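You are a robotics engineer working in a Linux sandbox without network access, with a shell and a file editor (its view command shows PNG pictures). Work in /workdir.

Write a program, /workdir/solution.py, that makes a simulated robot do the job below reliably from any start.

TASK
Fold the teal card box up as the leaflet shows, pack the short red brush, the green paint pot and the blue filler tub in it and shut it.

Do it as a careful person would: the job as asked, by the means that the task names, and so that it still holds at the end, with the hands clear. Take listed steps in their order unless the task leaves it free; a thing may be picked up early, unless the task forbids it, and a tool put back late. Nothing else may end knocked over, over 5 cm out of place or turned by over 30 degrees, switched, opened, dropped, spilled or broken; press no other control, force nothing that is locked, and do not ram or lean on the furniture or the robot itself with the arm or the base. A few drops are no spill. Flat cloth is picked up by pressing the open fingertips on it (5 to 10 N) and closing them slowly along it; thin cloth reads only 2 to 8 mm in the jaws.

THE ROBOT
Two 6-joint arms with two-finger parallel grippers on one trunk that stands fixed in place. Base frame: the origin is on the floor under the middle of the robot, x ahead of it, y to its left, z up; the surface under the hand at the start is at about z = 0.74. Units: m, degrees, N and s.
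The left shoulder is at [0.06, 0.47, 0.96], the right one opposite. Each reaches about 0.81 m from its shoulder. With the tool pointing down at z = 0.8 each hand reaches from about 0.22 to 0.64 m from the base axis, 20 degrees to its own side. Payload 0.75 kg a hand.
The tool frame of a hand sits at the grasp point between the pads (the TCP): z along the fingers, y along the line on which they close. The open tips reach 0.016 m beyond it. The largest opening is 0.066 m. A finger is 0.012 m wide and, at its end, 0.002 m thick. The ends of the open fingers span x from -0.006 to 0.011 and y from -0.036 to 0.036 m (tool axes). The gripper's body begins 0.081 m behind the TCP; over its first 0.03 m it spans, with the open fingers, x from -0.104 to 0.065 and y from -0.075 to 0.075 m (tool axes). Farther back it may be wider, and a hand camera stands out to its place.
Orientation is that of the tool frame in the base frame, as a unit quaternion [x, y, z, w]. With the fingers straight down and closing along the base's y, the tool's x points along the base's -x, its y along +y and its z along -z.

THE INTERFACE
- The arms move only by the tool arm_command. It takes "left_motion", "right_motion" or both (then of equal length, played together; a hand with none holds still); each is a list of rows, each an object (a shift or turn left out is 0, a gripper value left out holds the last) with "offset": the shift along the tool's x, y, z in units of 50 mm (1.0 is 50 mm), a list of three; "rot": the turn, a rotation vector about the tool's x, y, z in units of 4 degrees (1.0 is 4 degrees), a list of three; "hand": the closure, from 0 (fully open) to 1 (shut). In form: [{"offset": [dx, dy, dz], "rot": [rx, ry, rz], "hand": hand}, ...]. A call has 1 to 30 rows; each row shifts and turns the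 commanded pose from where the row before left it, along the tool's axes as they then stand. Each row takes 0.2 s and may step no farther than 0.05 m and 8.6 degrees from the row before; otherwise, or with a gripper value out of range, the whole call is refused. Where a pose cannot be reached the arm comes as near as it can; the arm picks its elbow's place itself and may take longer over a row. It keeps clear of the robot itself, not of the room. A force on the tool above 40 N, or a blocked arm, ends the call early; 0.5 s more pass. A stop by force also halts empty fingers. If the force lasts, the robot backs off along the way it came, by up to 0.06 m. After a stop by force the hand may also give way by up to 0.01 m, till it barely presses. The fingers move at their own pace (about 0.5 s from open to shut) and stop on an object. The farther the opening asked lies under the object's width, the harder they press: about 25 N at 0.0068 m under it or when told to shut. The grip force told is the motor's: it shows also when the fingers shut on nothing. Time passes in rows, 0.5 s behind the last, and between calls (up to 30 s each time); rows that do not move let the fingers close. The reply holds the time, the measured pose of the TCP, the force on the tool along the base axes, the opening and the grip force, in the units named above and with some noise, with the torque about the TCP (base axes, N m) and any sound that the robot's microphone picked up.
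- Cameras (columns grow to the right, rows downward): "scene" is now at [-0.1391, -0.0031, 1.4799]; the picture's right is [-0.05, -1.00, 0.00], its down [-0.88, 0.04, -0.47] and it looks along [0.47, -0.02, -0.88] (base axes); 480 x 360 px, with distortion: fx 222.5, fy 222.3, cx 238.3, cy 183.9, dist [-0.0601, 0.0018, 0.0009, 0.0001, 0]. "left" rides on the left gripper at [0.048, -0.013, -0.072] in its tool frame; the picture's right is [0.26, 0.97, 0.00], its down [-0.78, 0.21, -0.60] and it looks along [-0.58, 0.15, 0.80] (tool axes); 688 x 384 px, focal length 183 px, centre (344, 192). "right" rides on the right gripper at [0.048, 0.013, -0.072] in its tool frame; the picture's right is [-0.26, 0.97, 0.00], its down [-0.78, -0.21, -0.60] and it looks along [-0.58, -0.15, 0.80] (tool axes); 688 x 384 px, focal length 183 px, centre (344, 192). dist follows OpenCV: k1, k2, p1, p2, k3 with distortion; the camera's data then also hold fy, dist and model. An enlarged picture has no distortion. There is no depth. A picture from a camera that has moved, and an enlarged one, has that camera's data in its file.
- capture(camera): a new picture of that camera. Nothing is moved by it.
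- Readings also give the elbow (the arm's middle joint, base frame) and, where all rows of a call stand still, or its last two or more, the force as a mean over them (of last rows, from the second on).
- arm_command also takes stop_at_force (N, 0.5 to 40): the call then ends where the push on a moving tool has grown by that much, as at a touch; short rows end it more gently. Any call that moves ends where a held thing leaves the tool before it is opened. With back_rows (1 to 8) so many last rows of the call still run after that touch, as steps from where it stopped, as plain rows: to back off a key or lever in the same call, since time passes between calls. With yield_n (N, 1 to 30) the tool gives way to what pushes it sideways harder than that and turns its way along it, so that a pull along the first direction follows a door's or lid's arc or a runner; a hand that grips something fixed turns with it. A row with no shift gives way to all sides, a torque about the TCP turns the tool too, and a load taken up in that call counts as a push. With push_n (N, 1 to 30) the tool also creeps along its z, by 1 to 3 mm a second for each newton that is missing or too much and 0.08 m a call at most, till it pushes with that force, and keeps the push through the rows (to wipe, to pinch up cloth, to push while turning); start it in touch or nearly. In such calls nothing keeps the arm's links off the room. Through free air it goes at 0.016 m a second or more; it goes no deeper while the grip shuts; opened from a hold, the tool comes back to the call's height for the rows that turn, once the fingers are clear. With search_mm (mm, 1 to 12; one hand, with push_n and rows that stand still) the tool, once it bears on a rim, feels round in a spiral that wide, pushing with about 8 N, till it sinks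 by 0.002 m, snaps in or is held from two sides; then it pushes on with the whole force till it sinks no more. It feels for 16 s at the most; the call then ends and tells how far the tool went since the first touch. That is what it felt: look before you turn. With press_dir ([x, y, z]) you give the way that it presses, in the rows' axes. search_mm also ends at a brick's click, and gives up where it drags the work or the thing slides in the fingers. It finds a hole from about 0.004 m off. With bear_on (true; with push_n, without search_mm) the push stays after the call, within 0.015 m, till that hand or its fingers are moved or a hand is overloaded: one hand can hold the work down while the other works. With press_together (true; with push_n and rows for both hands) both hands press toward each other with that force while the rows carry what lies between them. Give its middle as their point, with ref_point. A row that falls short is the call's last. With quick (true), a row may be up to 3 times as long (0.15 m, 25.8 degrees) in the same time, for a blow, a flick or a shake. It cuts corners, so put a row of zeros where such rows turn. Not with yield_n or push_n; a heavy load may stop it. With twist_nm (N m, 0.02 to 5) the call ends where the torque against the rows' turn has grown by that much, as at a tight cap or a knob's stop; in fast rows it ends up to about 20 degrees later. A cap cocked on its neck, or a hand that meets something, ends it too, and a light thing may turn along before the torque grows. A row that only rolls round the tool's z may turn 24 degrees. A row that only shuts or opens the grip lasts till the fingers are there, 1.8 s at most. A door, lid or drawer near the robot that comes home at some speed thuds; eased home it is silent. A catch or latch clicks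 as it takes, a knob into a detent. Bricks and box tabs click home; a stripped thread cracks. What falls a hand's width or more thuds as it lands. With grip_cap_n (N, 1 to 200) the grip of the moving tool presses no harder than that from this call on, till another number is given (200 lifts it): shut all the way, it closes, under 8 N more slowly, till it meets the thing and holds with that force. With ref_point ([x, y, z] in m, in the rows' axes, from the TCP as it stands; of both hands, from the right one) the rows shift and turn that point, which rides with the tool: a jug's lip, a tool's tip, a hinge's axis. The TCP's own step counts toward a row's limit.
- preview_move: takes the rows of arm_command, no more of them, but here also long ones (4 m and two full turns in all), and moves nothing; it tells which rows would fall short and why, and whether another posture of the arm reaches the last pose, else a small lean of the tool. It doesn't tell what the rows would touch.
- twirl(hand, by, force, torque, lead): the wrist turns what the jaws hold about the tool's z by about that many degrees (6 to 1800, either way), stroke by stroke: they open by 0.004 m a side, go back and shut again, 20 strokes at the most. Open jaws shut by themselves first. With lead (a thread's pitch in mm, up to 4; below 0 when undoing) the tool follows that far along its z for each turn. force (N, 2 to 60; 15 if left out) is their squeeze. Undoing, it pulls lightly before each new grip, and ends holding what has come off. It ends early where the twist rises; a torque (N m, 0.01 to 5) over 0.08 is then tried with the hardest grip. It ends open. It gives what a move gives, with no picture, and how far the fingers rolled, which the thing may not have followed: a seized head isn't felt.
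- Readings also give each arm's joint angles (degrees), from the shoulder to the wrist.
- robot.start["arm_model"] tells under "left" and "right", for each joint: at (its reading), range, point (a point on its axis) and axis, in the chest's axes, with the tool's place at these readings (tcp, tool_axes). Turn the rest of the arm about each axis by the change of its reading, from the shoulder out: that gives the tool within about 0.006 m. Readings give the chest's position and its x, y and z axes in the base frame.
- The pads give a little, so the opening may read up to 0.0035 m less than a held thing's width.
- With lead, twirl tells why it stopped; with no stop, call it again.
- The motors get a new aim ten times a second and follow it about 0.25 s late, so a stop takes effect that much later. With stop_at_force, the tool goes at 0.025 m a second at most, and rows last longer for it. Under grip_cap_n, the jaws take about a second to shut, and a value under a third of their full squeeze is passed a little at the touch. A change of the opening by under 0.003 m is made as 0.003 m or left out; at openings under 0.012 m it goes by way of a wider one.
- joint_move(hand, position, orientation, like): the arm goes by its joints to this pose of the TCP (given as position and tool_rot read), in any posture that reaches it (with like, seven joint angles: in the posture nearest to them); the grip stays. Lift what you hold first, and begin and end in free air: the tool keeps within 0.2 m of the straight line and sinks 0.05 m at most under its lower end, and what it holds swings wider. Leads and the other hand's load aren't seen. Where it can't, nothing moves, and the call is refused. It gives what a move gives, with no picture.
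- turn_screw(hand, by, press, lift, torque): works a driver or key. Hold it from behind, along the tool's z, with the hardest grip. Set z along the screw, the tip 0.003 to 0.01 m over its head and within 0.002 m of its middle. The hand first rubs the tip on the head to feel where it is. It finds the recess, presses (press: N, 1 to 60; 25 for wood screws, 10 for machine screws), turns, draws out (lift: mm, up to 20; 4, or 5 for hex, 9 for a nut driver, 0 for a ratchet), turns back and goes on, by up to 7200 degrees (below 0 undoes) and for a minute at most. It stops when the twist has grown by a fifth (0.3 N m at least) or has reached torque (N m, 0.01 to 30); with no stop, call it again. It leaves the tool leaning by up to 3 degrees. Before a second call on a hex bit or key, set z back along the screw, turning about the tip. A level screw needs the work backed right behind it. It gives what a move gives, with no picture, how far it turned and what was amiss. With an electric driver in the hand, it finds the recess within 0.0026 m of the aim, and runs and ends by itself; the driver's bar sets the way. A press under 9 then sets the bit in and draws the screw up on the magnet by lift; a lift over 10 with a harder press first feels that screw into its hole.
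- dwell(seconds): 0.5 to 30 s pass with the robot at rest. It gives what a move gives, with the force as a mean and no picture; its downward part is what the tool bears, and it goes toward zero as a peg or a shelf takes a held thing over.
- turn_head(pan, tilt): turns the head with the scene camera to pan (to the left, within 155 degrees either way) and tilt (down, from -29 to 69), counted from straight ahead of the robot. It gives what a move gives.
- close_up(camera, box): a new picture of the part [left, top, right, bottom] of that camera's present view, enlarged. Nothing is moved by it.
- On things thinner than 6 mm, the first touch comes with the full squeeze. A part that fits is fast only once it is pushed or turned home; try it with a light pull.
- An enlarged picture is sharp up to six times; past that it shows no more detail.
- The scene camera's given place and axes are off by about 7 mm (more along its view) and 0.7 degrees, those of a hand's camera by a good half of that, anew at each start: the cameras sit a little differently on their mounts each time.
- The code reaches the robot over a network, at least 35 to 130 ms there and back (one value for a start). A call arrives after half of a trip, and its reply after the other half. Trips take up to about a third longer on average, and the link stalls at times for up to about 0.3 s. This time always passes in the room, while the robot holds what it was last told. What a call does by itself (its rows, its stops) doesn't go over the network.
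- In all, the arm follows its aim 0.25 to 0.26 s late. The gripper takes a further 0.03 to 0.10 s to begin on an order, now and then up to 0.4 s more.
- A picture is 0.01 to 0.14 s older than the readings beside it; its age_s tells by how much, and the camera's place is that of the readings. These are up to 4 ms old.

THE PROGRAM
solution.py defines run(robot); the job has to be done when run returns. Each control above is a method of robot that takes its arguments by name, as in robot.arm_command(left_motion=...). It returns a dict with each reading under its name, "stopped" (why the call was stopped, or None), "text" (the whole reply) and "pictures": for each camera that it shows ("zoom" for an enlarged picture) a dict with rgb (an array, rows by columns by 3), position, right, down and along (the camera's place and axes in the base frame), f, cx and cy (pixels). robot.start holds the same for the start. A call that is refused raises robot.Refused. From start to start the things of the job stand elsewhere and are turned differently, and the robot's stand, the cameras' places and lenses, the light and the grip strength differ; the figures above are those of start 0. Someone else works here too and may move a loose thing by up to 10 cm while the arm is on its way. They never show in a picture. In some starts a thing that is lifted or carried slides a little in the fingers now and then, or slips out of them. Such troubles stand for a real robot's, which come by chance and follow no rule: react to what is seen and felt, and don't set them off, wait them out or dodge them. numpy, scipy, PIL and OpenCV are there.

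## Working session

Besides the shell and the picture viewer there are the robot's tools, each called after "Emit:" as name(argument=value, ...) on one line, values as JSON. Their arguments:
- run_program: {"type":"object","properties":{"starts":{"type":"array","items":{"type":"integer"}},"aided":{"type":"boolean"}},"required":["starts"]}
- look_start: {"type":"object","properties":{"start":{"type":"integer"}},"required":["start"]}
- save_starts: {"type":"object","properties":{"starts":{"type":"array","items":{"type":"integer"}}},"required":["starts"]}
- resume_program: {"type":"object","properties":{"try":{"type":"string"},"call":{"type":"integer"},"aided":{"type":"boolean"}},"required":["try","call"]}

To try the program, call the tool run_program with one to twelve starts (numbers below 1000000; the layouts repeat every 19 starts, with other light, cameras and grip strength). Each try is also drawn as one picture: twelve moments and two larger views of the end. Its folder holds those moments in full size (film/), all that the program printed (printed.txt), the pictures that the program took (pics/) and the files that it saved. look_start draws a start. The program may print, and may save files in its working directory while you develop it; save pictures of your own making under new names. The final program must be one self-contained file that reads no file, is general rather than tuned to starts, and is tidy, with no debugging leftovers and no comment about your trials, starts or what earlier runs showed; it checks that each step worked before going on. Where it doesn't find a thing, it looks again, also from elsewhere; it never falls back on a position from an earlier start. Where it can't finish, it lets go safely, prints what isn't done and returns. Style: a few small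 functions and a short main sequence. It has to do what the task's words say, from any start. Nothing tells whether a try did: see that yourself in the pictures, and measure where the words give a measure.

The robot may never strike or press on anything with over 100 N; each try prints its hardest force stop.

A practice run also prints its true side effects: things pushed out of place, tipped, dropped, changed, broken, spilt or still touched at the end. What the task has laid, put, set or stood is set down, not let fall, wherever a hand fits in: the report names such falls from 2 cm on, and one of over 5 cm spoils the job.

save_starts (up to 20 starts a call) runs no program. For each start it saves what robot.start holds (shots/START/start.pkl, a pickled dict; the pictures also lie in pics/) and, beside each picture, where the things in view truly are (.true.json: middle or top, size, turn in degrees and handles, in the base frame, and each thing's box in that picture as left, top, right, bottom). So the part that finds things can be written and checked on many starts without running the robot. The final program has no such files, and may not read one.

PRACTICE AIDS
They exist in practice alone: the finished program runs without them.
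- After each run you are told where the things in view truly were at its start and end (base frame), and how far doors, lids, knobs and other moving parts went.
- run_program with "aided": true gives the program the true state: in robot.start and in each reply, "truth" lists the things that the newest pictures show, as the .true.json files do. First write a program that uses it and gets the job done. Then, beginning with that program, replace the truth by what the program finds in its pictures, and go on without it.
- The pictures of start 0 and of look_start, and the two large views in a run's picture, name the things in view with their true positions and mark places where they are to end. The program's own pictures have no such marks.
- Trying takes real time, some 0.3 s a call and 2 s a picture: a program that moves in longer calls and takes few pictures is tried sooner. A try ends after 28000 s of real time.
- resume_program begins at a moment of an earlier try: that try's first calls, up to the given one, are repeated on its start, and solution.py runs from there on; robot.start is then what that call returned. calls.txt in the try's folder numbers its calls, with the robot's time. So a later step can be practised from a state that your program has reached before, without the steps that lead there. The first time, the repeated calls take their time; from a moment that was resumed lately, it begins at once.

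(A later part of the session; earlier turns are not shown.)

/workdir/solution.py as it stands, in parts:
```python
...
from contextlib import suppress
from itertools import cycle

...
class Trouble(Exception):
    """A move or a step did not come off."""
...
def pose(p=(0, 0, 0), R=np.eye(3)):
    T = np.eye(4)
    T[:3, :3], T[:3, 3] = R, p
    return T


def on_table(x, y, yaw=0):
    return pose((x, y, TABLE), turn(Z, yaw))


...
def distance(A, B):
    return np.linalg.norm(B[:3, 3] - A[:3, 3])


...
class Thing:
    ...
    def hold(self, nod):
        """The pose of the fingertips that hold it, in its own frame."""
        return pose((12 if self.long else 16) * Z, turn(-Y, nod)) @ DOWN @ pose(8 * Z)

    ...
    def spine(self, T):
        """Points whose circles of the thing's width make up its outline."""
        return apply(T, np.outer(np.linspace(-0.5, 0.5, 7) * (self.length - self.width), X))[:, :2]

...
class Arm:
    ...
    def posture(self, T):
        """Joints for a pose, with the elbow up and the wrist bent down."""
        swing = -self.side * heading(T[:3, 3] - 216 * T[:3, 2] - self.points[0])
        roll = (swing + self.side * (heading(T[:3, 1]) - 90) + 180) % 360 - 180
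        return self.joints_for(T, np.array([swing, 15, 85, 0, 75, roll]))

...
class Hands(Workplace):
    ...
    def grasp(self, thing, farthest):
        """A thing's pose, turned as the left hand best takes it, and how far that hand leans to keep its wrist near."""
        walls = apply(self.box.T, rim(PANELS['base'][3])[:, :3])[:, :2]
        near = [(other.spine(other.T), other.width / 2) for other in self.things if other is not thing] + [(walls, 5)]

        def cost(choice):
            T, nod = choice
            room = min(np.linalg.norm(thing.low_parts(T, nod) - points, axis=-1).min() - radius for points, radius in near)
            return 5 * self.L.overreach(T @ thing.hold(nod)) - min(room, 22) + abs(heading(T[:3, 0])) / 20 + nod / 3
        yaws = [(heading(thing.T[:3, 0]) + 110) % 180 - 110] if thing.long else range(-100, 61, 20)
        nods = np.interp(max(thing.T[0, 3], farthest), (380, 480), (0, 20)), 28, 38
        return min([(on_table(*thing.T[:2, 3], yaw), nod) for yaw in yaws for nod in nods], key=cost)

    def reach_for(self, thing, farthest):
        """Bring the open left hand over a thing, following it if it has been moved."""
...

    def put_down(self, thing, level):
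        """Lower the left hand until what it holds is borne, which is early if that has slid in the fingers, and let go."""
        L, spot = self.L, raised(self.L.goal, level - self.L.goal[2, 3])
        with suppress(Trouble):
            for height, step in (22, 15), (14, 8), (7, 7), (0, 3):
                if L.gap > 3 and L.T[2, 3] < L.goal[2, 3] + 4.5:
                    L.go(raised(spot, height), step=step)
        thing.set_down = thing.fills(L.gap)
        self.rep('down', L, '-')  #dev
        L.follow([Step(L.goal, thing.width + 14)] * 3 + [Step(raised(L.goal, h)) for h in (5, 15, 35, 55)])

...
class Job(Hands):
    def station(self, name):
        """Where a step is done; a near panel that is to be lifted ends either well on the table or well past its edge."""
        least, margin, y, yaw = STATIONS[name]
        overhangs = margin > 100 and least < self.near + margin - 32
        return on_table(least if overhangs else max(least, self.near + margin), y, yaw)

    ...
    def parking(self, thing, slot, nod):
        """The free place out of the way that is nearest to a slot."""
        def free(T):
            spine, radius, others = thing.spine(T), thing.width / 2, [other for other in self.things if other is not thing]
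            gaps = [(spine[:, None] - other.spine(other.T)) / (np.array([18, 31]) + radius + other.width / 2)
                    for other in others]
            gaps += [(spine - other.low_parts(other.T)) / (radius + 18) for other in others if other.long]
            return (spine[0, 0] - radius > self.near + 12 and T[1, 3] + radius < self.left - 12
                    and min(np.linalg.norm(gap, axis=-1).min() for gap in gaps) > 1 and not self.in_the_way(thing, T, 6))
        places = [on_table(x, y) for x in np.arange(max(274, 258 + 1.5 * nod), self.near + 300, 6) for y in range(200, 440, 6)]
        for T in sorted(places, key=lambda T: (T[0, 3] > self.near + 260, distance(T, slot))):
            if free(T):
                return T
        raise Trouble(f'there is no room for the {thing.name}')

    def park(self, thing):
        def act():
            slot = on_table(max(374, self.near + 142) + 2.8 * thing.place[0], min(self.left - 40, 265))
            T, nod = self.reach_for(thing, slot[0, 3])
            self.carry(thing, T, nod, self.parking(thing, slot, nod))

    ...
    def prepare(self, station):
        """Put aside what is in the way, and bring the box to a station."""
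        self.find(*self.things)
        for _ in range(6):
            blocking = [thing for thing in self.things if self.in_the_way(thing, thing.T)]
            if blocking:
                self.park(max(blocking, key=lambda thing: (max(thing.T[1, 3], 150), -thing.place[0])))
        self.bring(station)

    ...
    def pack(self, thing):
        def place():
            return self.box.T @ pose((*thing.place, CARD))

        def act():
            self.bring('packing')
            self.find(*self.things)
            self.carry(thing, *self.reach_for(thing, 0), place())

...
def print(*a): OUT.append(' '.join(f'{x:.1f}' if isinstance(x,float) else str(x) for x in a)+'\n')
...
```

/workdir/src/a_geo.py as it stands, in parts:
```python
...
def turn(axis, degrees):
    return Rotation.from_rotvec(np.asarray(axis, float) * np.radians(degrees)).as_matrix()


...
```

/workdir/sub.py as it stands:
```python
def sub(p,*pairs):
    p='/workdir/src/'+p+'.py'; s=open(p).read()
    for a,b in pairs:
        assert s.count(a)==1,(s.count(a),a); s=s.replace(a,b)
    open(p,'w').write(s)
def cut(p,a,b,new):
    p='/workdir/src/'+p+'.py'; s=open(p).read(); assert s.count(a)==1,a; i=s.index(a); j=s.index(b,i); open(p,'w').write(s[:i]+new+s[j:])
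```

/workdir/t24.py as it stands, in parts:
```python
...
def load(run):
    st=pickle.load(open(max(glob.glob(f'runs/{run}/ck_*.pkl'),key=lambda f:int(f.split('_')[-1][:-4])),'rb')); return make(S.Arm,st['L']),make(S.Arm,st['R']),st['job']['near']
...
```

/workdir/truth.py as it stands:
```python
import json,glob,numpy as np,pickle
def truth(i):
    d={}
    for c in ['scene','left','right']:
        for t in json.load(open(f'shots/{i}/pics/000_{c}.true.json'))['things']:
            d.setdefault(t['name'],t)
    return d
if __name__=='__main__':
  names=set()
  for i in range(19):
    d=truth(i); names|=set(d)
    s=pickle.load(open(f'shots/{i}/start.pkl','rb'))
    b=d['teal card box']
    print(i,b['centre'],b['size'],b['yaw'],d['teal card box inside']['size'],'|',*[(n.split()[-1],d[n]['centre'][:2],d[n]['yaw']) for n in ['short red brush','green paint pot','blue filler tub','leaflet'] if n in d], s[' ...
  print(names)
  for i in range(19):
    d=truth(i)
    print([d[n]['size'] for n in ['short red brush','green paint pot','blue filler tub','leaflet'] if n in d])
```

```bash
cd /workdir && cat > t42.py <<'E'
"""Monte Carlo of the parking plan with perturbed edges and places"""
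import pickle,sys,numpy as np,collections,importlib.util
from truth import truth
spec=importlib.util.spec_from_file_location('S',sys.argv[1]); S=importlib.util.module_from_spec(spec); spec.loader.exec_module(S)
E={0:(231,452),1:(246,299),2:(231,347),3:(294,401),4:(231,494),5:(234,299),6:(249,347),7:(231,350),8:(246,449),9:(231,299),10:(246,350),11:(231,404),12:(234,347),13:(231,401),14:(246,449),15:(231,347),16:(231,299),17:(231,494),18:(228,401)}
ITEM={'red brush':'short red brush','blue tub':'blue filler tub','green pot':'green paint pot'}
class R:
    Refused=RuntimeError
rng=np.random.default_rng(0)
for n in map(int,sys.argv[3:]):
    r=R(); r.start=pickle.load(open(f'shots/{n}/start.pkl','rb')); TR=truth(n); C=collections.Counter(); worst=99
    for k in range(int(sys.argv[2])):
        j=S.Job(r); off=rng.normal(0,5,2); j.near,j.left=E[n]+off+rng.normal(0,2,2); log=[]
        b=TR['teal card box']; j.box.T=S.on_table(*np.array(b['centre'][:2])*1000+off,b['yaw']-180)
        for t in j.things: q=TR[ITEM[t.name]]; t.T=S.on_table(*np.array(q['centre'][:2])*1000+off,q['yaw'])
        j.find=j.bring=lambda *a:None; j.clear_hands=lambda:None
        j.reach_for=lambda t,f:j.grasp(t,f)
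        def carry(t,T,nod,to):
            global worst
            j.L.posture(T@t.hold(nod)); to=to@S.pose(rng.normal(0,1.5,3)*[1,1,0]); t.T=to; log.append(t.name[0]+(str(round(nod)) if nod>20 else ''))
            worst=min([worst]+[np.linalg.norm(t.spine(to)[:,None]-o.spine(o.T),axis=-1).min()-t.width/2-o.width/2 for o in j.things if o is not t])
        j.carry=carry; S.print=lambda *a:None
        try: j.prepare('far side'); C[' '.join(log)]+=1
        except S.Trouble as e: C['FAIL '+' '.join(log)]+=1
    print(n,dict(C),'least gap',round(worst))
E
cat > e.py <<'E'
from sub import *
sub('f_ops',
("(380, 480), (0, 20)), 28, 38","(380, 480), (0, 20)), 28, 38, 45"),
('''    def put_down(self, thing, level):''','''    def get_at(self, thing, farthest):
        """Reach for a thing; one at the very end of the hand's reach is first set down nearer."""
        for _ in range(3):
            T, nod = self.reach_for(thing, farthest)
            if nod < 30:
                return T, nod
            thing.T = T @ pose(-100 * X)
            self.carry(thing, T, nod, thing.T)
        raise Trouble(f'the {thing.name} is too far away')

    def put_down(self, thing, level):'''))
sub('g_job',
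('''        """The free place out of the way that is nearest to a slot."""
        def free(T):''','''        """The free place out of the way that is nearest to a slot; a tight one if there is no other."""
        def free(T, room):'''),
("for gap in gaps) > 1 and not","for gap in gaps) > room and not"),
('''        for T in sorted(places, key=lambda T: (T[0, 3] > self.near + 260, distance(T, slot))):
            if free(T):
                return T
''','''        places.sort(key=lambda T: (T[0, 3] > self.near + 260, distance(T, slot)))
        for room, T in product((1, 0.9, 0.8), places):
            if free(T, room):
                return T
'''),
("T, nod = self.reach_for(thing, slot[0, 3])","T, nod = self.get_at(thing, slot[0, 3])"),
("*self.reach_for(thing, 0)","*self.get_at(thing, 0)"),
('''        """Put aside what is in the way, and bring the box to a station."""
''','''        """Put aside what is in the way, last what the hand has to lean far for, and bring the box to a station."""
        def urgency(thing):
            return self.grasp(thing, 0)[1] < 30, max(thing.T[1, 3], 150), -thing.place[0]
'''),
("key=lambda thing: (max(thing.T[1, 3], 150), -thing.place[0])))","key=urgency))"))
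sub('a_geo',("from itertools import cycle","from itertools import cycle, product"))
E
python3 e.py && ./mk final && cp solution.py /tmp/new.py && (python3 t42.py old/final_075.py 20 $(seq 0 18) > /tmp/a.txt & python3 t42.py /tmp/new.py 20 $(seq 0 18) > /tmp/b.txt; wait); cat /tmp/a.txt; echo; cat /tmp/b.txt
```

```text
0 {'g': 20} least gap 60
1 {'g38 r b': 14, 'FAIL ': 6} least gap 17
2 {'g r b': 13, 'g28 r b': 7} least gap 16
3 {'r g': 20} least gap 17
4 {'g': 20} least gap 29
5 {'g r b': 20} least gap 17
6 {'g r': 11, 'b g r': 9} least gap 17
7 {'r g b': 20} least gap 17
8 {'g b': 20} least gap 24
9 {'r g b': 20} least gap 17
10 {'r g b': 19, 'g r b': 1} least gap 16
11 {'b r g': 18, 'r g': 2} least gap 16
12 {'b g r': 20} least gap 17
13 {'r b g': 17, 'r g': 3} least gap 16
14 {'r g b': 20} least gap 16
15 {'r g b': 20} least gap 15
16 {'b g r': 10, 'FAIL b g': 10} least gap 17
17 {'r': 20} least gap 29
18 {'b': 20} least gap 25

0 {'g': 20} least gap 60
1 {'r b g45 g': 19, 'r b g38 g': 1} least gap 16
2 {'g28 r b': 7, 'g r b': 13} least gap 15
3 {'r g': 20} least gap 18
4 {'g': 20} least gap 29
5 {'g r b': 20} least gap 16
6 {'g r': 5, 'b g r': 15} least gap 17
7 {'r g b': 20} least gap 16
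8 {'g b': 20} least gap 25
9 {'r g b': 20} least gap 17
10 {'r g b': 20} least gap 16
11 {'b r g': 13, 'r g': 7} least gap 15
12 {'b g r': 20} least gap 17
13 {'r b g': 19, 'r g': 1} least gap 16
14 {'r g b': 19, 'g b': 1} least gap 17
15 {'r g b': 19, 'r b g': 1} least gap 15
16 {'b g r': 20} least gap 11
17 {'r': 20} least gap 29
18 {'b': 20} least gap 24
```

```bash
cd /workdir && ./mk 99 && (./dry.py 1 -c > /tmp/d1.txt & ./dry.py 16 -c > /tmp/d16.txt; wait); grep -v "pin height" /tmp/d1.txt | cut -c1-170; grep -v "pin height" /tmp/d16.txt | cut -c1-170
```

```text
##### 1
edges 246.0 299.0
   carry red brush [428.  90.] 43.0 nod 9.6 -> [388. 260.]
   carry blue tub [458. -15.] -20.0 nod 20.0 -> [492. 260.]
   carry green pot [549. -44.] -40.0 nod 45 -> [472.4  20.3]
  !! left go:623/carry:1306/carry:87/get_at:1281 J5=8 q [ 50.  41.  90. -60.   8.  66.]
  !! left go:623/put_down:1290/carry:1314/carry:87 J5=7 q [ 50.  44.  90. -77.   7.  84.]
  !! left go:623/put_down:1290/carry:1314/carry:87 J5=7 q [ 50.  45.  90. -85.   7.  91.]
  !! left go:623/put_down:1290/carry:1314/carry:87 J5=7 q [ 50.  46.  90. -91.   7.  98.]
  !! left go:623/put_down:1290/carry:1314/carry:87 J5=7 q [ 50.  47.  89. -97.   7. 104.]
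  !! left put_down:1293/carry:1314/carry:87/get_at:1281 J5=7 q [ 50.  40.  90. -52.   9.  59.]
   carry green pot [472.4  20.3] 0.0 nod 18.5 -> [285.7 260. ]
  !! left go:623/put_down:1290/carry:1314/carry:87 platform=17 q [ 52.  16. 139. -48.  20.  97.]
  !! left go:623/put_down:1290/carry:1314/carry:87 platform=17 q [ 52.  17. 139. -51.  19. 100.]
  !! left put_down:1293/carry:1314/carry:87 platform=17 q [ 52.   6. 138. -32.  28.  80.]
  !! left pry:1035/break_in:1043 platform=14 q [ 45.  54.  69.  39.  42. -76.]
  !! left pry:1035/break_in:1043 platform=15 J5=8 q [ 54.  62.  52.  29.  42. -54.]
  !! left break_in:1045 J5=12 q [ 54.  62.  52.  29.  42. -54.]
  !! left break_in:1050 J5=13 q [ 54.  62.  52.  29.  42. -54.]
   carry red brush [388. 260.] 0.0 nod 1.6 -> [345. -32.]
carried [0.428, 0.09, 0.748] [345.2 -32.  808.8] [345.2 -32.  808.8] [0. 0. 0.]
   carry blue tub [492. 260.] 0.0 nod 20.0 -> [381.  26.]
carried [0.458, -0.015, 0.754] [383.7  26.  813.3] [383.7  26.  813.3] [0. 0. 0.]
   carry green pot [285.7 260. ] 0.0 nod 0.0 -> [309.  26.]
carried [0.549, -0.044, 0.757] [309.   26.  812.8] [309.   26.  812.8] [0. 0. 0.]
 time 1075
##### 16
edges 231.0 299.0
   carry blue tub [436. 201.] 0.0 nod 19.0 -> [472.4 260. ]
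   carry green pot [444.  54.] 0.0 nod 12.8 -> [277.2 260. ]
  !! left go:623/put_down:1290/carry:1314/carry:87 platform=17 q [ 50.  17. 138. -30.  20.  78.]
  !! left put_down:1293/carry:1314/carry:87 platform=17 q [ 50.   6. 137. -19.  31.  66.]
   carry red brush [292.  65.] -48.0 nod 0.0 -> [376. 248.]
  !! left pry:1035/break_in:1043 platform=14 q [ 45.  54.  69.  39.  42. -76.]
  !! left pry:1035/break_in:1043 platform=15 J5=8 q [ 54.  62.  52.  29.  42. -54.]
  !! left break_in:1045 J5=12 q [ 54.  62.  52.  29.  42. -54.]
  !! left break_in:1050 J5=13 q [ 54.  62.  52.  29.  42. -54.]
   carry red brush [376. 248.] 0.0 nod 0.0 -> [345. -32.]
carried [0.292, 0.065, 0.748] [345.  -32.  808.8] [345.  -32.  808.8] [0. 0. 0.]
   carry blue tub [472.4 260. ] 0.0 nod 18.5 -> [381.  26.]
carried [0.436, 0.201, 0.754] [383.5  26.  813.2] [383.5  26.  813.2] [0. 0. 0.]
   carry green pot [277.2 260. ] 0.0 nod 0.0 -> [309.  26.]
carried [0.444, 0.054, 0.757] [309.   26.  812.8] [309.   26.  812.8] [0. 0. 0.]
 time 1052
```

```bash
cd /workdir && cat > e.py <<'E'
from sub import *
sub('f_ops',("thing.T = T @ pose(-100 * X)","thing.T = T @ pose(-90 * X, turn(Z, 25))"))
E
python3 e.py && ./mk 99 && STOP=2 ./dry.py 1 -c | grep "carry" | cut -c1-170; STOP=2 ./dry.py 1 -c -v | grep "get_at" | cut -c1-250
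```

```text
   carry red brush [428.  90.] 43.0 nod 9.6 -> [388. 260.]
   carry blue tub [458. -15.] -20.0 nod 20.0 -> [492. 260.]
   carry green pot [549. -44.] -40.0 nod 45 -> [480.1  13.9]
   carry green pot [480.1  13.9] 0.0 nod 20.0 -> [288. 260.]
  !! left go:623/put_down:1290/carry:1314/carry:87 platform=17 q [ 53.  14. 140. -50.  21.  99.]
  !! left go:623/put_down:1290/carry:1314/carry:87 platform=17 q [ 53.  16. 140. -53.  20. 103.]
  !! left go:623/put_down:1290/carry:1314/carry:87 platform=17 q [ 53.  17. 140. -57.  19. 106.]
  !! left put_down:1293/carry:1314/carry:87 platform=17 q [ 53.   6. 139. -36.  28.  84.]
  !! left travel:636/reach_for:1259/get_at:1277 hands=359 platform=144 table=120 body-box=155inner wall thing=40blue tub leaflet=168[604.  61. 742.] reach=67 J5=57 J46=77 maxx=124 q [ 51.  45.  68. -10.  68.  98.]
  !! left clear_hands:761/reach_for:1269/get_at:1277 hands=357 platform=115 table=165 body-box=192inner wall thing=76blue tub leaflet=189[604.  61. 742.] reach=61 J5=51 J46=78 maxx=136 q [ 12. -16. 130.   0.  67.  12.]
```

Emit:
run_program(starts=[267,286,305,324,343,362,263,282,301,320,268,287], aided=true)

```text
start 267: the program ran to its end; ended at 1022 s after 520 calls; force stops 0; side effects: none; picture: runs/077_start267/film.png
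truly, at the start (base frame, m): teal card box middle [0.436, -0.287, 0.741], turned 176.0 degrees; short red brush middle [0.428, 0.09, 0.748], turned -137.0 degrees; teal card box inside top [0.436, -0.289, 0.743], turned 176.0 degrees; green paint pot middle [0.549, -0.044, 0.757], turned 83.0 degrees; blue filler tub middle [0.458, -0.015, 0.754], turned -176.0 degrees; teal card box back wall middle [0.428, -0.396, 0.741], turned to -0.0 degrees (shut 90.0, open 0.0); teal card box left back ear middle [0.537, -0.403, 0.741], turned to 0.0 degrees (shut 90.0, open 0.0); teal card box lid middle [0.421, -0.5, 0.741], turned to 0.0 degrees (shut 90.0, open 0.0); teal card box right back ear middle [0.32, -0.388, 0.741], turned to 0.0 degrees (shut 90.0, open 0.0); teal card box left lid wing middle [0.52, -0.509, 0.741], turned to 0.0 degrees (shut 90.0, open 0.0); teal card box right lid wing middle [0.322, -0.496, 0.741], turned to 0.0 degrees (shut 90.0, open 0.0); teal card box left side middle [0.545, -0.294, 0.741], turned to 0.0 degrees (shut 90.0, open 0.0); teal card box right side middle [0.327, -0.28, 0.741], turned to 0.0 degrees (shut 90.0, open 0.0); teal card box lid flap middle [0.415, -0.599, 0.741], turned to 0.0 degrees (shut 90.0, open 0.0); leaflet middle [0.676, -0.53, 0.873], turned 90.0 degrees; teal card box front wall middle [0.443, -0.178, 0.741], turned to -0.0 degrees (shut 90.0, open 0.0)
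truly, at the end (base frame, m): teal card box middle [0.334, -0.012, 0.741], turned 173.0 degrees; teal card box inside top [0.334, -0.013, 0.743], turned 173.0 degrees; green paint pot middle [0.301, 0.006, 0.76], turned 119.0 degrees; blue filler tub middle [0.368, -0.006, 0.757], turned -164.0 degrees; teal card box back wall middle [0.324, -0.097, 0.764], turned to 90.5 degrees (shut 90.0, open 0.0); teal card box right back ear middle [0.263, -0.087, 0.764], turned to 90.0 degrees (shut 90.0, open 0.0); teal card box wall top middle [0.345, 0.071, 0.787], turned to 83.3 degrees (shut 90.0, open 0.0); teal card box front wall middle [0.345, 0.075, 0.764], turned to 89.4 degrees (shut 90.0, open 0.0); teal card box inner wall middle [0.344, 0.068, 0.765], turned to 95.7 degrees (shut 90.0, open 0.0); teal card box lid flap middle [0.344, 0.064, 0.763], turned to 88.9 degrees (shut 90.0, open 0.0); leaflet middle [0.676, -0.53, 0.873], turned 90.0 degrees; teal card box lid middle [0.334, -0.016, 0.784], turned to 91.4 degrees (shut 90.0, open 0.0); teal card box left lid wing middle [0.416, -0.024, 0.766], turned to 87.6 degrees (shut 90.0, open 0.0); teal card box left side middle [0.42, -0.022, 0.764], turned to 89.6 degrees (shut 90.0, open 0.0)
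truly, parts that move: teal card box back wall turns from 90 (shut) to 0 (open) degrees: -0 at the start, -0.5 to 90.6 on the way, 90.5 at the end; teal card box left back ear turns from 90 (shut) to 0 (open) degrees: 0 at the start, -50.7 to 151.5 on the way, 90.1 at the end; teal card box lid turns from 90 (shut) to 0 (open) degrees: 0 at the start, -0.6 to 91.4 on the way, 91.4 at the end; teal card box right back ear turns from 90 (shut) to 0 (open) degrees: 0 at the start, -39.5 to 151.1 on the way, 90 at the end; teal card box left lid wing turns from 90 (shut) to 0 (open) degrees: 0 at the start, 0 to 113.8 on the way, 87.6 at the end; teal card box right lid wing turns from 90 (shut) to 0 (open) degrees: 0 at the start, 0 to 116.7 on the way, 86.6 at the end; teal card box left side turns from 90 (shut) to 0 (open) degrees: 0 at the start, 0 to 152.5 on the way, 89.6 at the end; teal card box right side turns from 90 (shut) to 0 (open) degrees: 0 at the start, 0 to 149.3 on the way, 88.9 at the end

start 286: the program ran to its end; ended at 1079 s after 535 calls; force stops 0; side effects: none; picture: runs/077_start286/film.png
truly, at the start (base frame, m): teal card box middle [0.436, -0.287, 0.741], turned 176.0 degrees; short red brush middle [0.428, 0.09, 0.748], turned -137.0 degrees; teal card box inside top [0.436, -0.289, 0.743], turned 176.0 degrees; green paint pot middle [0.549, -0.044, 0.757], turned 83.0 degrees; blue filler tub middle [0.458, -0.015, 0.754], turned -176.0 degrees; teal card box back wall middle [0.428, -0.396, 0.741], turned to -0.0 degrees (shut 90.0, open 0.0); teal card box right back ear middle [0.32, -0.388, 0.741], turned to 0.0 degrees (shut 90.0, open 0.0); teal card box right side middle [0.327, -0.28, 0.741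], turned to 0.0 degrees (shut 90.0, open 0.0); teal card box lid middle [0.421, -0.5, 0.741], turned to 0.0 degrees (shut 90.0, open 0.0); teal card box left back ear middle [0.537, -0.403, 0.741], turned to 0.0 degrees (shut 90.0, open 0.0); teal card box right lid wing middle [0.322, -0.496, 0.741], turned to 0.0 degrees (shut 90.0, open 0.0); teal card box left side middle [0.545, -0.294, 0.741], turned to 0.0 degrees (shut 90.0, open 0.0); teal card box front wall middle [0.443, -0.178, 0.741], turned to -0.0 degrees (shut 90.0, open 0.0); teal card box right front ear middle [0.335, -0.168, 0.741], turned to -0.0 degrees (shut 90.0, open 0.0); teal card box wall top middle [0.445, -0.152, 0.741], turned to -0.0 degrees (shut 90.0, open 0.0); teal card box left lid wing middle [0.52, -0.509, 0.741], turned to 0.0 degrees (shut 90.0, open 0.0)
truly, at the end (base frame, m): teal card box middle [0.337, -0.026, 0.741], turned 168.0 degrees; green paint pot middle [0.304, -0.007, 0.76], turned 87.0 degrees; teal card box back wall middle [0.318, -0.11, 0.764], turned to 90.5 degrees (shut 90.0, open 0.0); teal card box right back ear middle [0.259, -0.094, 0.764], turned to 90.0 degrees (shut 90.0, open 0.0); teal card box wall top middle [0.355, 0.056, 0.787], turned to 82.7 degrees (shut 90.0, open 0.0); teal card box front wall middle [0.355, 0.059, 0.764], turned to 89.4 degrees (shut 90.0, open 0.0); teal card box inner wall middle [0.354, 0.052, 0.765], turned to 96.3 degrees (shut 90.0, open 0.0); teal card box lid flap middle [0.353, 0.049, 0.764], turned to 89.3 degrees (shut 90.0, open 0.0); leaflet middle [0.676, -0.53, 0.873], turned 90.0 degrees; teal card box lid middle [0.336, -0.03, 0.784], turned to 91.1 degrees (shut 90.0, open 0.0); teal card box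 left lid wing middle [0.417, -0.045, 0.767], turned to 87.6 degrees (shut 90.0, open 0.0); teal card box left side middle [0.421, -0.044, 0.764], turned to 89.8 degrees (shut 90.0, open 0.0)
truly, parts that move: teal card box back wall turns from 90 (shut) to 0 (open) degrees: -0 at the start, -0.3 to 90.6 on the way, 90.5 at the end; teal card box right back ear turns from 90 (shut) to 0 (open) degrees: 0 at the start, -27.9 to 149.6 on the way, 90 at the end; teal card box right side turns from 90 (shut) to 0 (open) degrees: 0 at the start, 0 to 146.3 on the way, 88.8 at the end; teal card box lid turns from 90 (shut) to 0 (open) degrees: 0 at the start, -0.6 to 91.1 on the way, 91.1 at the end; teal card box left back ear turns from 90 (shut) to 0 (open) degrees: 0 at the start, -46.2 to 150.1 on the way, 90 at the end; teal card box right lid wing turns from 90 (shut) to 0 (open) degrees: 0 at the start, 0 to 117.7 on the way, 86.6 at the end; teal card box left side turns from 90 (shut) to 0 (open) degrees: 0 at the start, 0 to 151.2 on the way, 89.8 at the end; teal card box front wall turns from 90 (shut) to 0 (open) degrees: -0 at the start, -0.1 to 90.6 on the way, 89.4 at the end

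start 305: the program ran to its end; ended at 1055 s after 524 calls; force stops 0; side effects: none; picture: runs/077_start305/film.png
truly, at the start (base frame, m): teal card box middle [0.436, -0.287, 0.741], turned 176.0 degrees; short red brush middle [0.428, 0.09, 0.748], turned -137.0 degrees; teal card box inside top [0.436, -0.289, 0.743], turned 176.0 degrees; green paint pot middle [0.549, -0.044, 0.757], turned 83.0 degrees; blue filler tub middle [0.458, -0.015, 0.754], turned -176.0 degrees; teal card box right back ear middle [0.32, -0.388, 0.741], turned to 0.0 degrees (shut 90.0, open 0.0); teal card box right side middle [0.327, -0.28, 0.741], turned to 0.0 degrees (shut 90.0, open 0.0); teal card box back wall middle [0.428, -0.396, 0.741], turned to -0.0 degrees (shut 90.0, open 0.0); teal card box inner wall middle [0.447, -0.127, 0.741], turned to 0.0 degrees (shut 90.0, open 0.0); teal card box right front ear middle [0.335, -0.168, 0.741], turned to -0.0 degrees (shut 90.0, open 0.0); teal card box right lid wing middle [0.322, -0.496, 0.741], turned to 0.0 degrees (shut 90.0, open 0.0); teal card box wall top middle [0.445, -0.152, 0.741], turned to -0.0 degrees (shut 90.0, open 0.0); teal card box lid middle [0.421, -0.5, 0.741], turned to 0.0 degrees (shut 90.0, open 0.0); teal card box front wall middle [0.443, -0.178, 0.741], turned to -0.0 degrees (shut 90.0, open 0.0); teal card box left back ear middle [0.537, -0.403, 0.741], turned to 0.0 degrees (shut 90.0, open 0.0); teal card box left side middle [0.545, -0.294, 0.741], turned to 0.0 degrees (shut 90.0, open 0.0)
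truly, at the end (base frame, m): teal card box middle [0.34, -0.005, 0.741], turned 172.0 degrees; teal card box inside top [0.34, -0.007, 0.743], turned 172.0 degrees; green paint pot middle [0.304, 0.012, 0.76], turned 100.0 degrees; blue filler tub middle [0.374, -0.004, 0.757], turned 176.0 degrees; teal card box wall top middle [0.352, 0.077, 0.787], turned to 81.9 degrees (shut 90.0, open 0.0); teal card box back wall middle [0.328, -0.091, 0.764], turned to 90.5 degrees (shut 90.0, open 0.0); teal card box front wall middle [0.353, 0.081, 0.764], turned to 89.4 degrees (shut 90.0, open 0.0); teal card box inner wall middle [0.352, 0.074, 0.765], turned to 97.1 degrees (shut 90.0, open 0.0); teal card box lid flap middle [0.351, 0.07, 0.763], turned to 89.1 degrees (shut 90.0, open 0.0); leaflet middle [0.676, -0.53, 0.873], turned 90.0 degrees; teal card box lid middle [0.34, -0.01, 0.784], turned to 91.3 degrees (shut 90.0, open 0.0); teal card box right side middle [0.255, 0.007, 0.764], turned to 89.3 degrees (shut 90.0, open 0.0)
truly, parts that move: teal card box right back ear turns from 90 (shut) to 0 (open) degrees: 0 at the start, -40.6 to 152.5 on the way, 90 at the end; teal card box right side turns from 90 (shut) to 0 (open) degrees: 0 at the start, 0 to 149.6 on the way, 89.3 at the end; teal card box back wall turns from 90 (shut) to 0 (open) degrees: -0 at the start, -0.3 to 90.6 on the way, 90.5 at the end; teal card box inner wall turns from 90 (shut) to 0 (open) degrees: 0 at the start, 0 to 109.3 on the way, 97.1 at the end; teal card box right front ear turns from 90 (shut) to 0 (open) degrees: -0 at the start, -40.7 to 150.2 on the way, 89.6 at the end; teal card box right lid wing turns from 90 (shut) to 0 (open) degrees: 0 at the start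, 0 to 117.1 on the way, 87.1 at the end; teal card box wall top turns from 90 (shut) to 0 (open) degrees: -0 at the start, -0 to 97.9 on the way, 81.9 at the end; teal card box lid turns from 90 (shut) to 0 (open) degrees: 0 at the start, -0.6 to 91.3 on the way, 91.3 at the end

start 324: the program ran to its end; ended at 1076 s after 517 calls; force stops 0; side effects: none; picture: runs/077_start324/film.png
truly, at the start (base frame, m): teal card box middle [0.436, -0.287, 0.741], turned 176.0 degrees; short red brush middle [0.428, 0.09, 0.748], turned -137.0 degrees; teal card box inside top [0.436, -0.289, 0.743], turned 176.0 degrees; green paint pot middle [0.549, -0.044, 0.757], turned 83.0 degrees; blue filler tub middle [0.458, -0.015, 0.754], turned -176.0 degrees; teal card box inner wall middle [0.447, -0.127, 0.741], turned to 0.0 degrees (shut 90.0, open 0.0); teal card box right front ear middle [0.335, -0.168, 0.741], turned to -0.0 degrees (shut 90.0, open 0.0); teal card box wall top middle [0.445, -0.152, 0.741], turned to -0.0 degrees (shut 90.0, open 0.0); teal card box back wall middle [0.428, -0.396, 0.741], turned to -0.0 degrees (shut 90.0, open 0.0); teal card box right back ear middle [0.32, -0.388, 0.741], turned to 0.0 degrees (shut 90.0, open 0.0); teal card box front wall middle [0.443, -0.178, 0.741], turned to -0.0 degrees (shut 90.0, open 0.0); teal card box right side middle [0.327, -0.28, 0.741], turned to 0.0 degrees (shut 90.0, open 0.0); teal card box left back ear middle [0.537, -0.403, 0.741], turned to 0.0 degrees (shut 90.0, open 0.0); teal card box lid middle [0.421, -0.5, 0.741], turned to 0.0 degrees (shut 90.0, open 0.0); teal card box left side middle [0.545, -0.294, 0.741], turned to 0.0 degrees (shut 90.0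, open 0.0); teal card box right lid wing middle [0.322, -0.496, 0.741], turned to 0.0 degrees (shut 90.0, open 0.0)
truly, at the end (base frame, m): teal card box middle [0.335, -0.012, 0.741], turned 172.0 degrees; green paint pot middle [0.302, 0.006, 0.76], turned 99.0 degrees; blue filler tub middle [0.37, -0.005, 0.757], turned -164.0 degrees; teal card box back wall middle [0.323, -0.097, 0.764], turned to 90.5 degrees (shut 90.0, open 0.0); teal card box right back ear middle [0.262, -0.085, 0.764], turned to 90.0 degrees (shut 90.0, open 0.0); teal card box wall top middle [0.348, 0.071, 0.787], turned to 82.8 degrees (shut 90.0, open 0.0); teal card box front wall middle [0.348, 0.074, 0.764], turned to 89.4 degrees (shut 90.0, open 0.0); teal card box inner wall middle [0.347, 0.067, 0.765], turned to 96.2 degrees (shut 90.0, open 0.0); teal card box lid flap middle [0.347, 0.064, 0.764], turned to 89.3 degrees (shut 90.0, open 0.0); leaflet middle [0.676, -0.53, 0.873], turned 90.0 degrees; teal card box lid middle [0.335, -0.016, 0.784], turned to 91.1 degrees (shut 90.0, open 0.0); teal card box left lid wing middle [0.417, -0.026, 0.767], turned to 87.5 degrees (shut 90.0, open 0.0)
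truly, parts that move: teal card box inner wall turns from 90 (shut) to 0 (open) degrees: 0 at the start, 0 to 103.2 on the way, 96.2 at the end; teal card box right front ear turns from 90 (shut) to 0 (open) degrees: -0 at the start, -33.5 to 148.6 on the way, 89.6 at the end; teal card box wall top turns from 90 (shut) to 0 (open) degrees: -0 at the start, -0 to 98.3 on the way, 82.8 at the end; teal card box back wall turns from 90 (shut) to 0 (open) degrees: -0 at the start, -0.3 to 90.6 on the way, 90.5 at the end; teal card box right back ear turns from 90 (shut) to 0 (open) degrees: 0 at the start, -33.5 to 148.7 on the way, 90 at the end; teal card box front wall turns from 90 (shut) to 0 (open) degrees: -0 at the start, -0.1 to 90.5 on the way, 89.4 at the end; teal card box right side turns from 90 (shut) to 0 (open) degrees: 0 at the start, 0 to 147.9 on the way, 88.9 at the end; teal card box left back ear turns from 90 (shut) to 0 (open) degrees: 0 at the start, -35 to 149.1 on the way, 90 at the end

start 343: the program ran to its end; ended at 1051 s after 523 calls; force stops 0; side effects: none; picture: runs/077_start343/film.png
truly, at the start (base frame, m): teal card box middle [0.436, -0.287, 0.741], turned 176.0 degrees; short red brush middle [0.428, 0.09, 0.748], turned -137.0 degrees; teal card box inside top [0.436, -0.289, 0.743], turned 176.0 degrees; green paint pot middle [0.549, -0.044, 0.757], turned 83.0 degrees; blue filler tub middle [0.458, -0.015, 0.754], turned -176.0 degrees; teal card box right back ear middle [0.32, -0.388, 0.741], turned to 0.0 degrees (shut 90.0, open 0.0); teal card box right side middle [0.327, -0.28, 0.741], turned to 0.0 degrees (shut 90.0, open 0.0); teal card box back wall middle [0.428, -0.396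, 0.741], turned to -0.0 degrees (shut 90.0, open 0.0); teal card box inner wall middle [0.447, -0.127, 0.741], turned to 0.0 degrees (shut 90.0, open 0.0); teal card box right front ear middle [0.335, -0.168, 0.741], turned to -0.0 degrees (shut 90.0, open 0.0); teal card box wall top middle [0.445, -0.152, 0.741], turned to -0.0 degrees (shut 90.0, open 0.0); teal card box front wall middle [0.443, -0.178, 0.741], turned to -0.0 degrees (shut 90.0, open 0.0); teal card box right lid wing middle [0.322, -0.496, 0.741], turned to 0.0 degrees (shut 90.0, open 0.0); teal card box lid middle [0.421, -0.5, 0.741], turned to 0.0 degrees (shut 90.0, open 0.0); teal card box left back ear middle [0.537, -0.403, 0.741], turned to 0.0 degrees (shut 90.0, open 0.0); teal card box left side middle [0.545, -0.294, 0.741], turned to 0.0 degrees (shut 90.0, open 0.0)
truly, at the end (base frame, m): teal card box middle [0.339, -0.011, 0.741], turned 170.0 degrees; teal card box inside top [0.339, -0.013, 0.743], turned 170.0 degrees; green paint pot middle [0.304, 0.007, 0.76], turned 95.0 degrees; blue filler tub middle [0.368, -0.007, 0.757], turned -166.0 degrees; teal card box back wall middle [0.324, -0.096, 0.764], turned to 90.5 degrees (shut 90.0, open 0.0); teal card box right back ear middle [0.264, -0.083, 0.764], turned to 90.0 degrees (shut 90.0, open 0.0); teal card box wall top middle [0.353, 0.071, 0.787], turned to 83.1 degrees (shut 90.0, open 0.0); teal card box front wall middle [0.354, 0.075, 0.764], turned to 89.4 degrees (shut 90.0, open 0.0); teal card box inner wall middle [0.352, 0.068, 0.765], turned to 95.9 degrees (shut 90.0, open 0.0); teal card box lid flap middle [0.352, 0.064, 0.762], turned to 88.7 degrees (shut 90.0, open 0.0); leaflet middle [0.676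, -0.53, 0.873], turned 90.0 degrees; teal card box lid middle [0.338, -0.016, 0.783], turned to 91.7 degrees (shut 90.0, open 0.0); teal card box left lid wing middle [0.42, -0.027, 0.766], turned to 87.6 degrees (shut 90.0, open 0.0)
truly, parts that move: teal card box right back ear turns from 90 (shut) to 0 (open) degrees: 0 at the start, -34.6 to 150.4 on the way, 90 at the end; teal card box right side turns from 90 (shut) to 0 (open) degrees: 0 at the start, 0 to 148.1 on the way, 88.9 at the end; teal card box back wall turns from 90 (shut) to 0 (open) degrees: -0 at the start, -0.8 to 90.6 on the way, 90.5 at the end; teal card box inner wall turns from 90 (shut) to 0 (open) degrees: 0 at the start, 0 to 107.9 on the way, 95.9 at the end; teal card box right front ear turns from 90 (shut) to 0 (open) degrees: -0 at the start, -34.7 to 149.8 on the way, 89.6 at the end; teal card box wall top turns from 90 (shut) to 0 (open) degrees: -0 at the start, -0 to 98.6 on the way, 83.1 at the end; teal card box front wall turns from 90 (shut) to 0 (open) degrees: -0 at the start, -0.1 to 90.6 on the way, 89.4 at the end; teal card box right lid wing turns from 90 (shut) to 0 (open) degrees: 0 at the start, 0 to 115.9 on the way, 86.5 at the end

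start 362: the program ran to its end; ended at 1040 s after 520 calls; force stops 0; side effects: none; picture: runs/077_start362/film.png
truly, at the start (base frame, m): teal card box middle [0.436, -0.287, 0.741], turned 176.0 degrees; short red brush middle [0.428, 0.09, 0.748], turned -137.0 degrees; teal card box inside top [0.436, -0.289, 0.743], turned 176.0 degrees; green paint pot middle [0.549, -0.044, 0.757], turned 83.0 degrees; blue filler tub middle [0.458, -0.015, 0.754], turned -176.0 degrees; teal card box right side middle [0.327, -0.28, 0.741], turned to 0.0 degrees (shut 90.0, open 0.0); teal card box right front ear middle [0.335, -0.168, 0.741], turned to -0.0 degrees (shut 90.0, open 0.0); teal card box inner wall middle [0.447, -0.127, 0.741], turned to 0.0 degrees (shut 90.0, open 0.0); teal card box front wall middle [0.443, -0.178, 0.741], turned to -0.0 degrees (shut 90.0, open 0.0); teal card box wall top middle [0.445, -0.152, 0.741], turned to -0.0 degrees (shut 90.0, open 0.0); teal card box right back ear middle [0.32, -0.388, 0.741], turned to 0.0 degrees (shut 90.0, open 0.0); teal card box back wall middle [0.428, -0.396, 0.741], turned to -0.0 degrees (shut 90.0, open 0.0); teal card box left side middle [0.545, -0.294, 0.741], turned to 0.0 degrees (shut 90.0, open 0.0); teal card box left front ear middle [0.552, -0.183, 0.741], turned to -0.0 degrees (shut 90.0, open 0.0); teal card box right lid wing middle [0.322, -0.496, 0.741], turned to 0.0 degrees (shut 90.0, open 0.0); teal card box left back ear middle [0.537, -0.403, 0.741], turned to 0.0 degrees (shut 90.0, open 0.0)
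truly, at the end (base frame, m): teal card box middle [0.331, -0.007, 0.741], turned 173.0 degrees; short red brush middle [0.323, -0.054, 0.751], turned 173.0 degrees; teal card box inside top [0.33, -0.009, 0.743], turned 173.0 degrees; green paint pot middle [0.298, 0.009, 0.76], turned 120.0 degrees; blue filler tub middle [0.365, 0.0, 0.757], turned -164.0 degrees; teal card box back wall middle [0.321, -0.093, 0.764], turned to 90.5 degrees (shut 90.0, open 0.0); teal card box right back ear middle [0.26, -0.083, 0.764], turned to 90.0 degrees (shut 90.0, open 0.0); teal card box wall top middle [0.34, 0.076, 0.787], turned to 82.7 degrees (shut 90.0, open 0.0); teal card box front wall middle [0.341, 0.079, 0.764], turned to 89.4 degrees (shut 90.0, open 0.0); teal card box inner wall middle [0.34, 0.072, 0.765], turned to 96.3 degrees (shut 90.0, open 0.0); teal card box lid flap middle [0.339, 0.069, 0.762], turned to 88.6 degrees (shut 90.0, open 0.0); leaflet middle [0.676, -0.53, 0.873], turned 90.0 degrees; teal card box lid middle [0.33, -0.012, 0.783], turned to 91.8 degrees (shut 90.0, open 0.0); teal card box left lid wing middle [0.413, -0.019, 0.766], turned to 87.6 degrees (shut 90.0, open 0.0)
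truly, parts that move: teal card box right side turns from 90 (shut) to 0 (open) degrees: 0 at the start, 0 to 146.8 on the way, 88.9 at the end; teal card box right front ear turns from 90 (shut) to 0 (open) degrees: -0 at the start, -28.6 to 148.5 on the way, 89.6 at the end; teal card box inner wall turns from 90 (shut) to 0 (open) degrees: 0 at the start, 0 to 108.5 on the way, 96.3 at the end; teal card box front wall turns from 90 (shut) to 0 (open) degrees: -0 at the start, -0.1 to 90.6 on the way, 89.4 at the end; teal card box wall top turns from 90 (shut) to 0 (open) degrees: -0 at the start, -0 to 98.5 on the way, 82.7 at the end; teal card box right back ear turns from 90 (shut) to 0 (open) degrees: 0 at the start, -28.6 to 150.5 on the way, 90 at the end; teal card box back wall turns from 90 (shut) to 0 (open) degrees: -0 at the start, -0.3 to 90.6 on the way, 90.5 at the end; teal card box left side turns from 90 (shut) to 0 (open) degrees: 0 at the start, 0 to 155.4 on the way, 89.4 at the end

start 263: the program ran to its end; ended at 1077 s after 539 calls; force stops 0; side effects: none; picture: runs/077_start263/film.png
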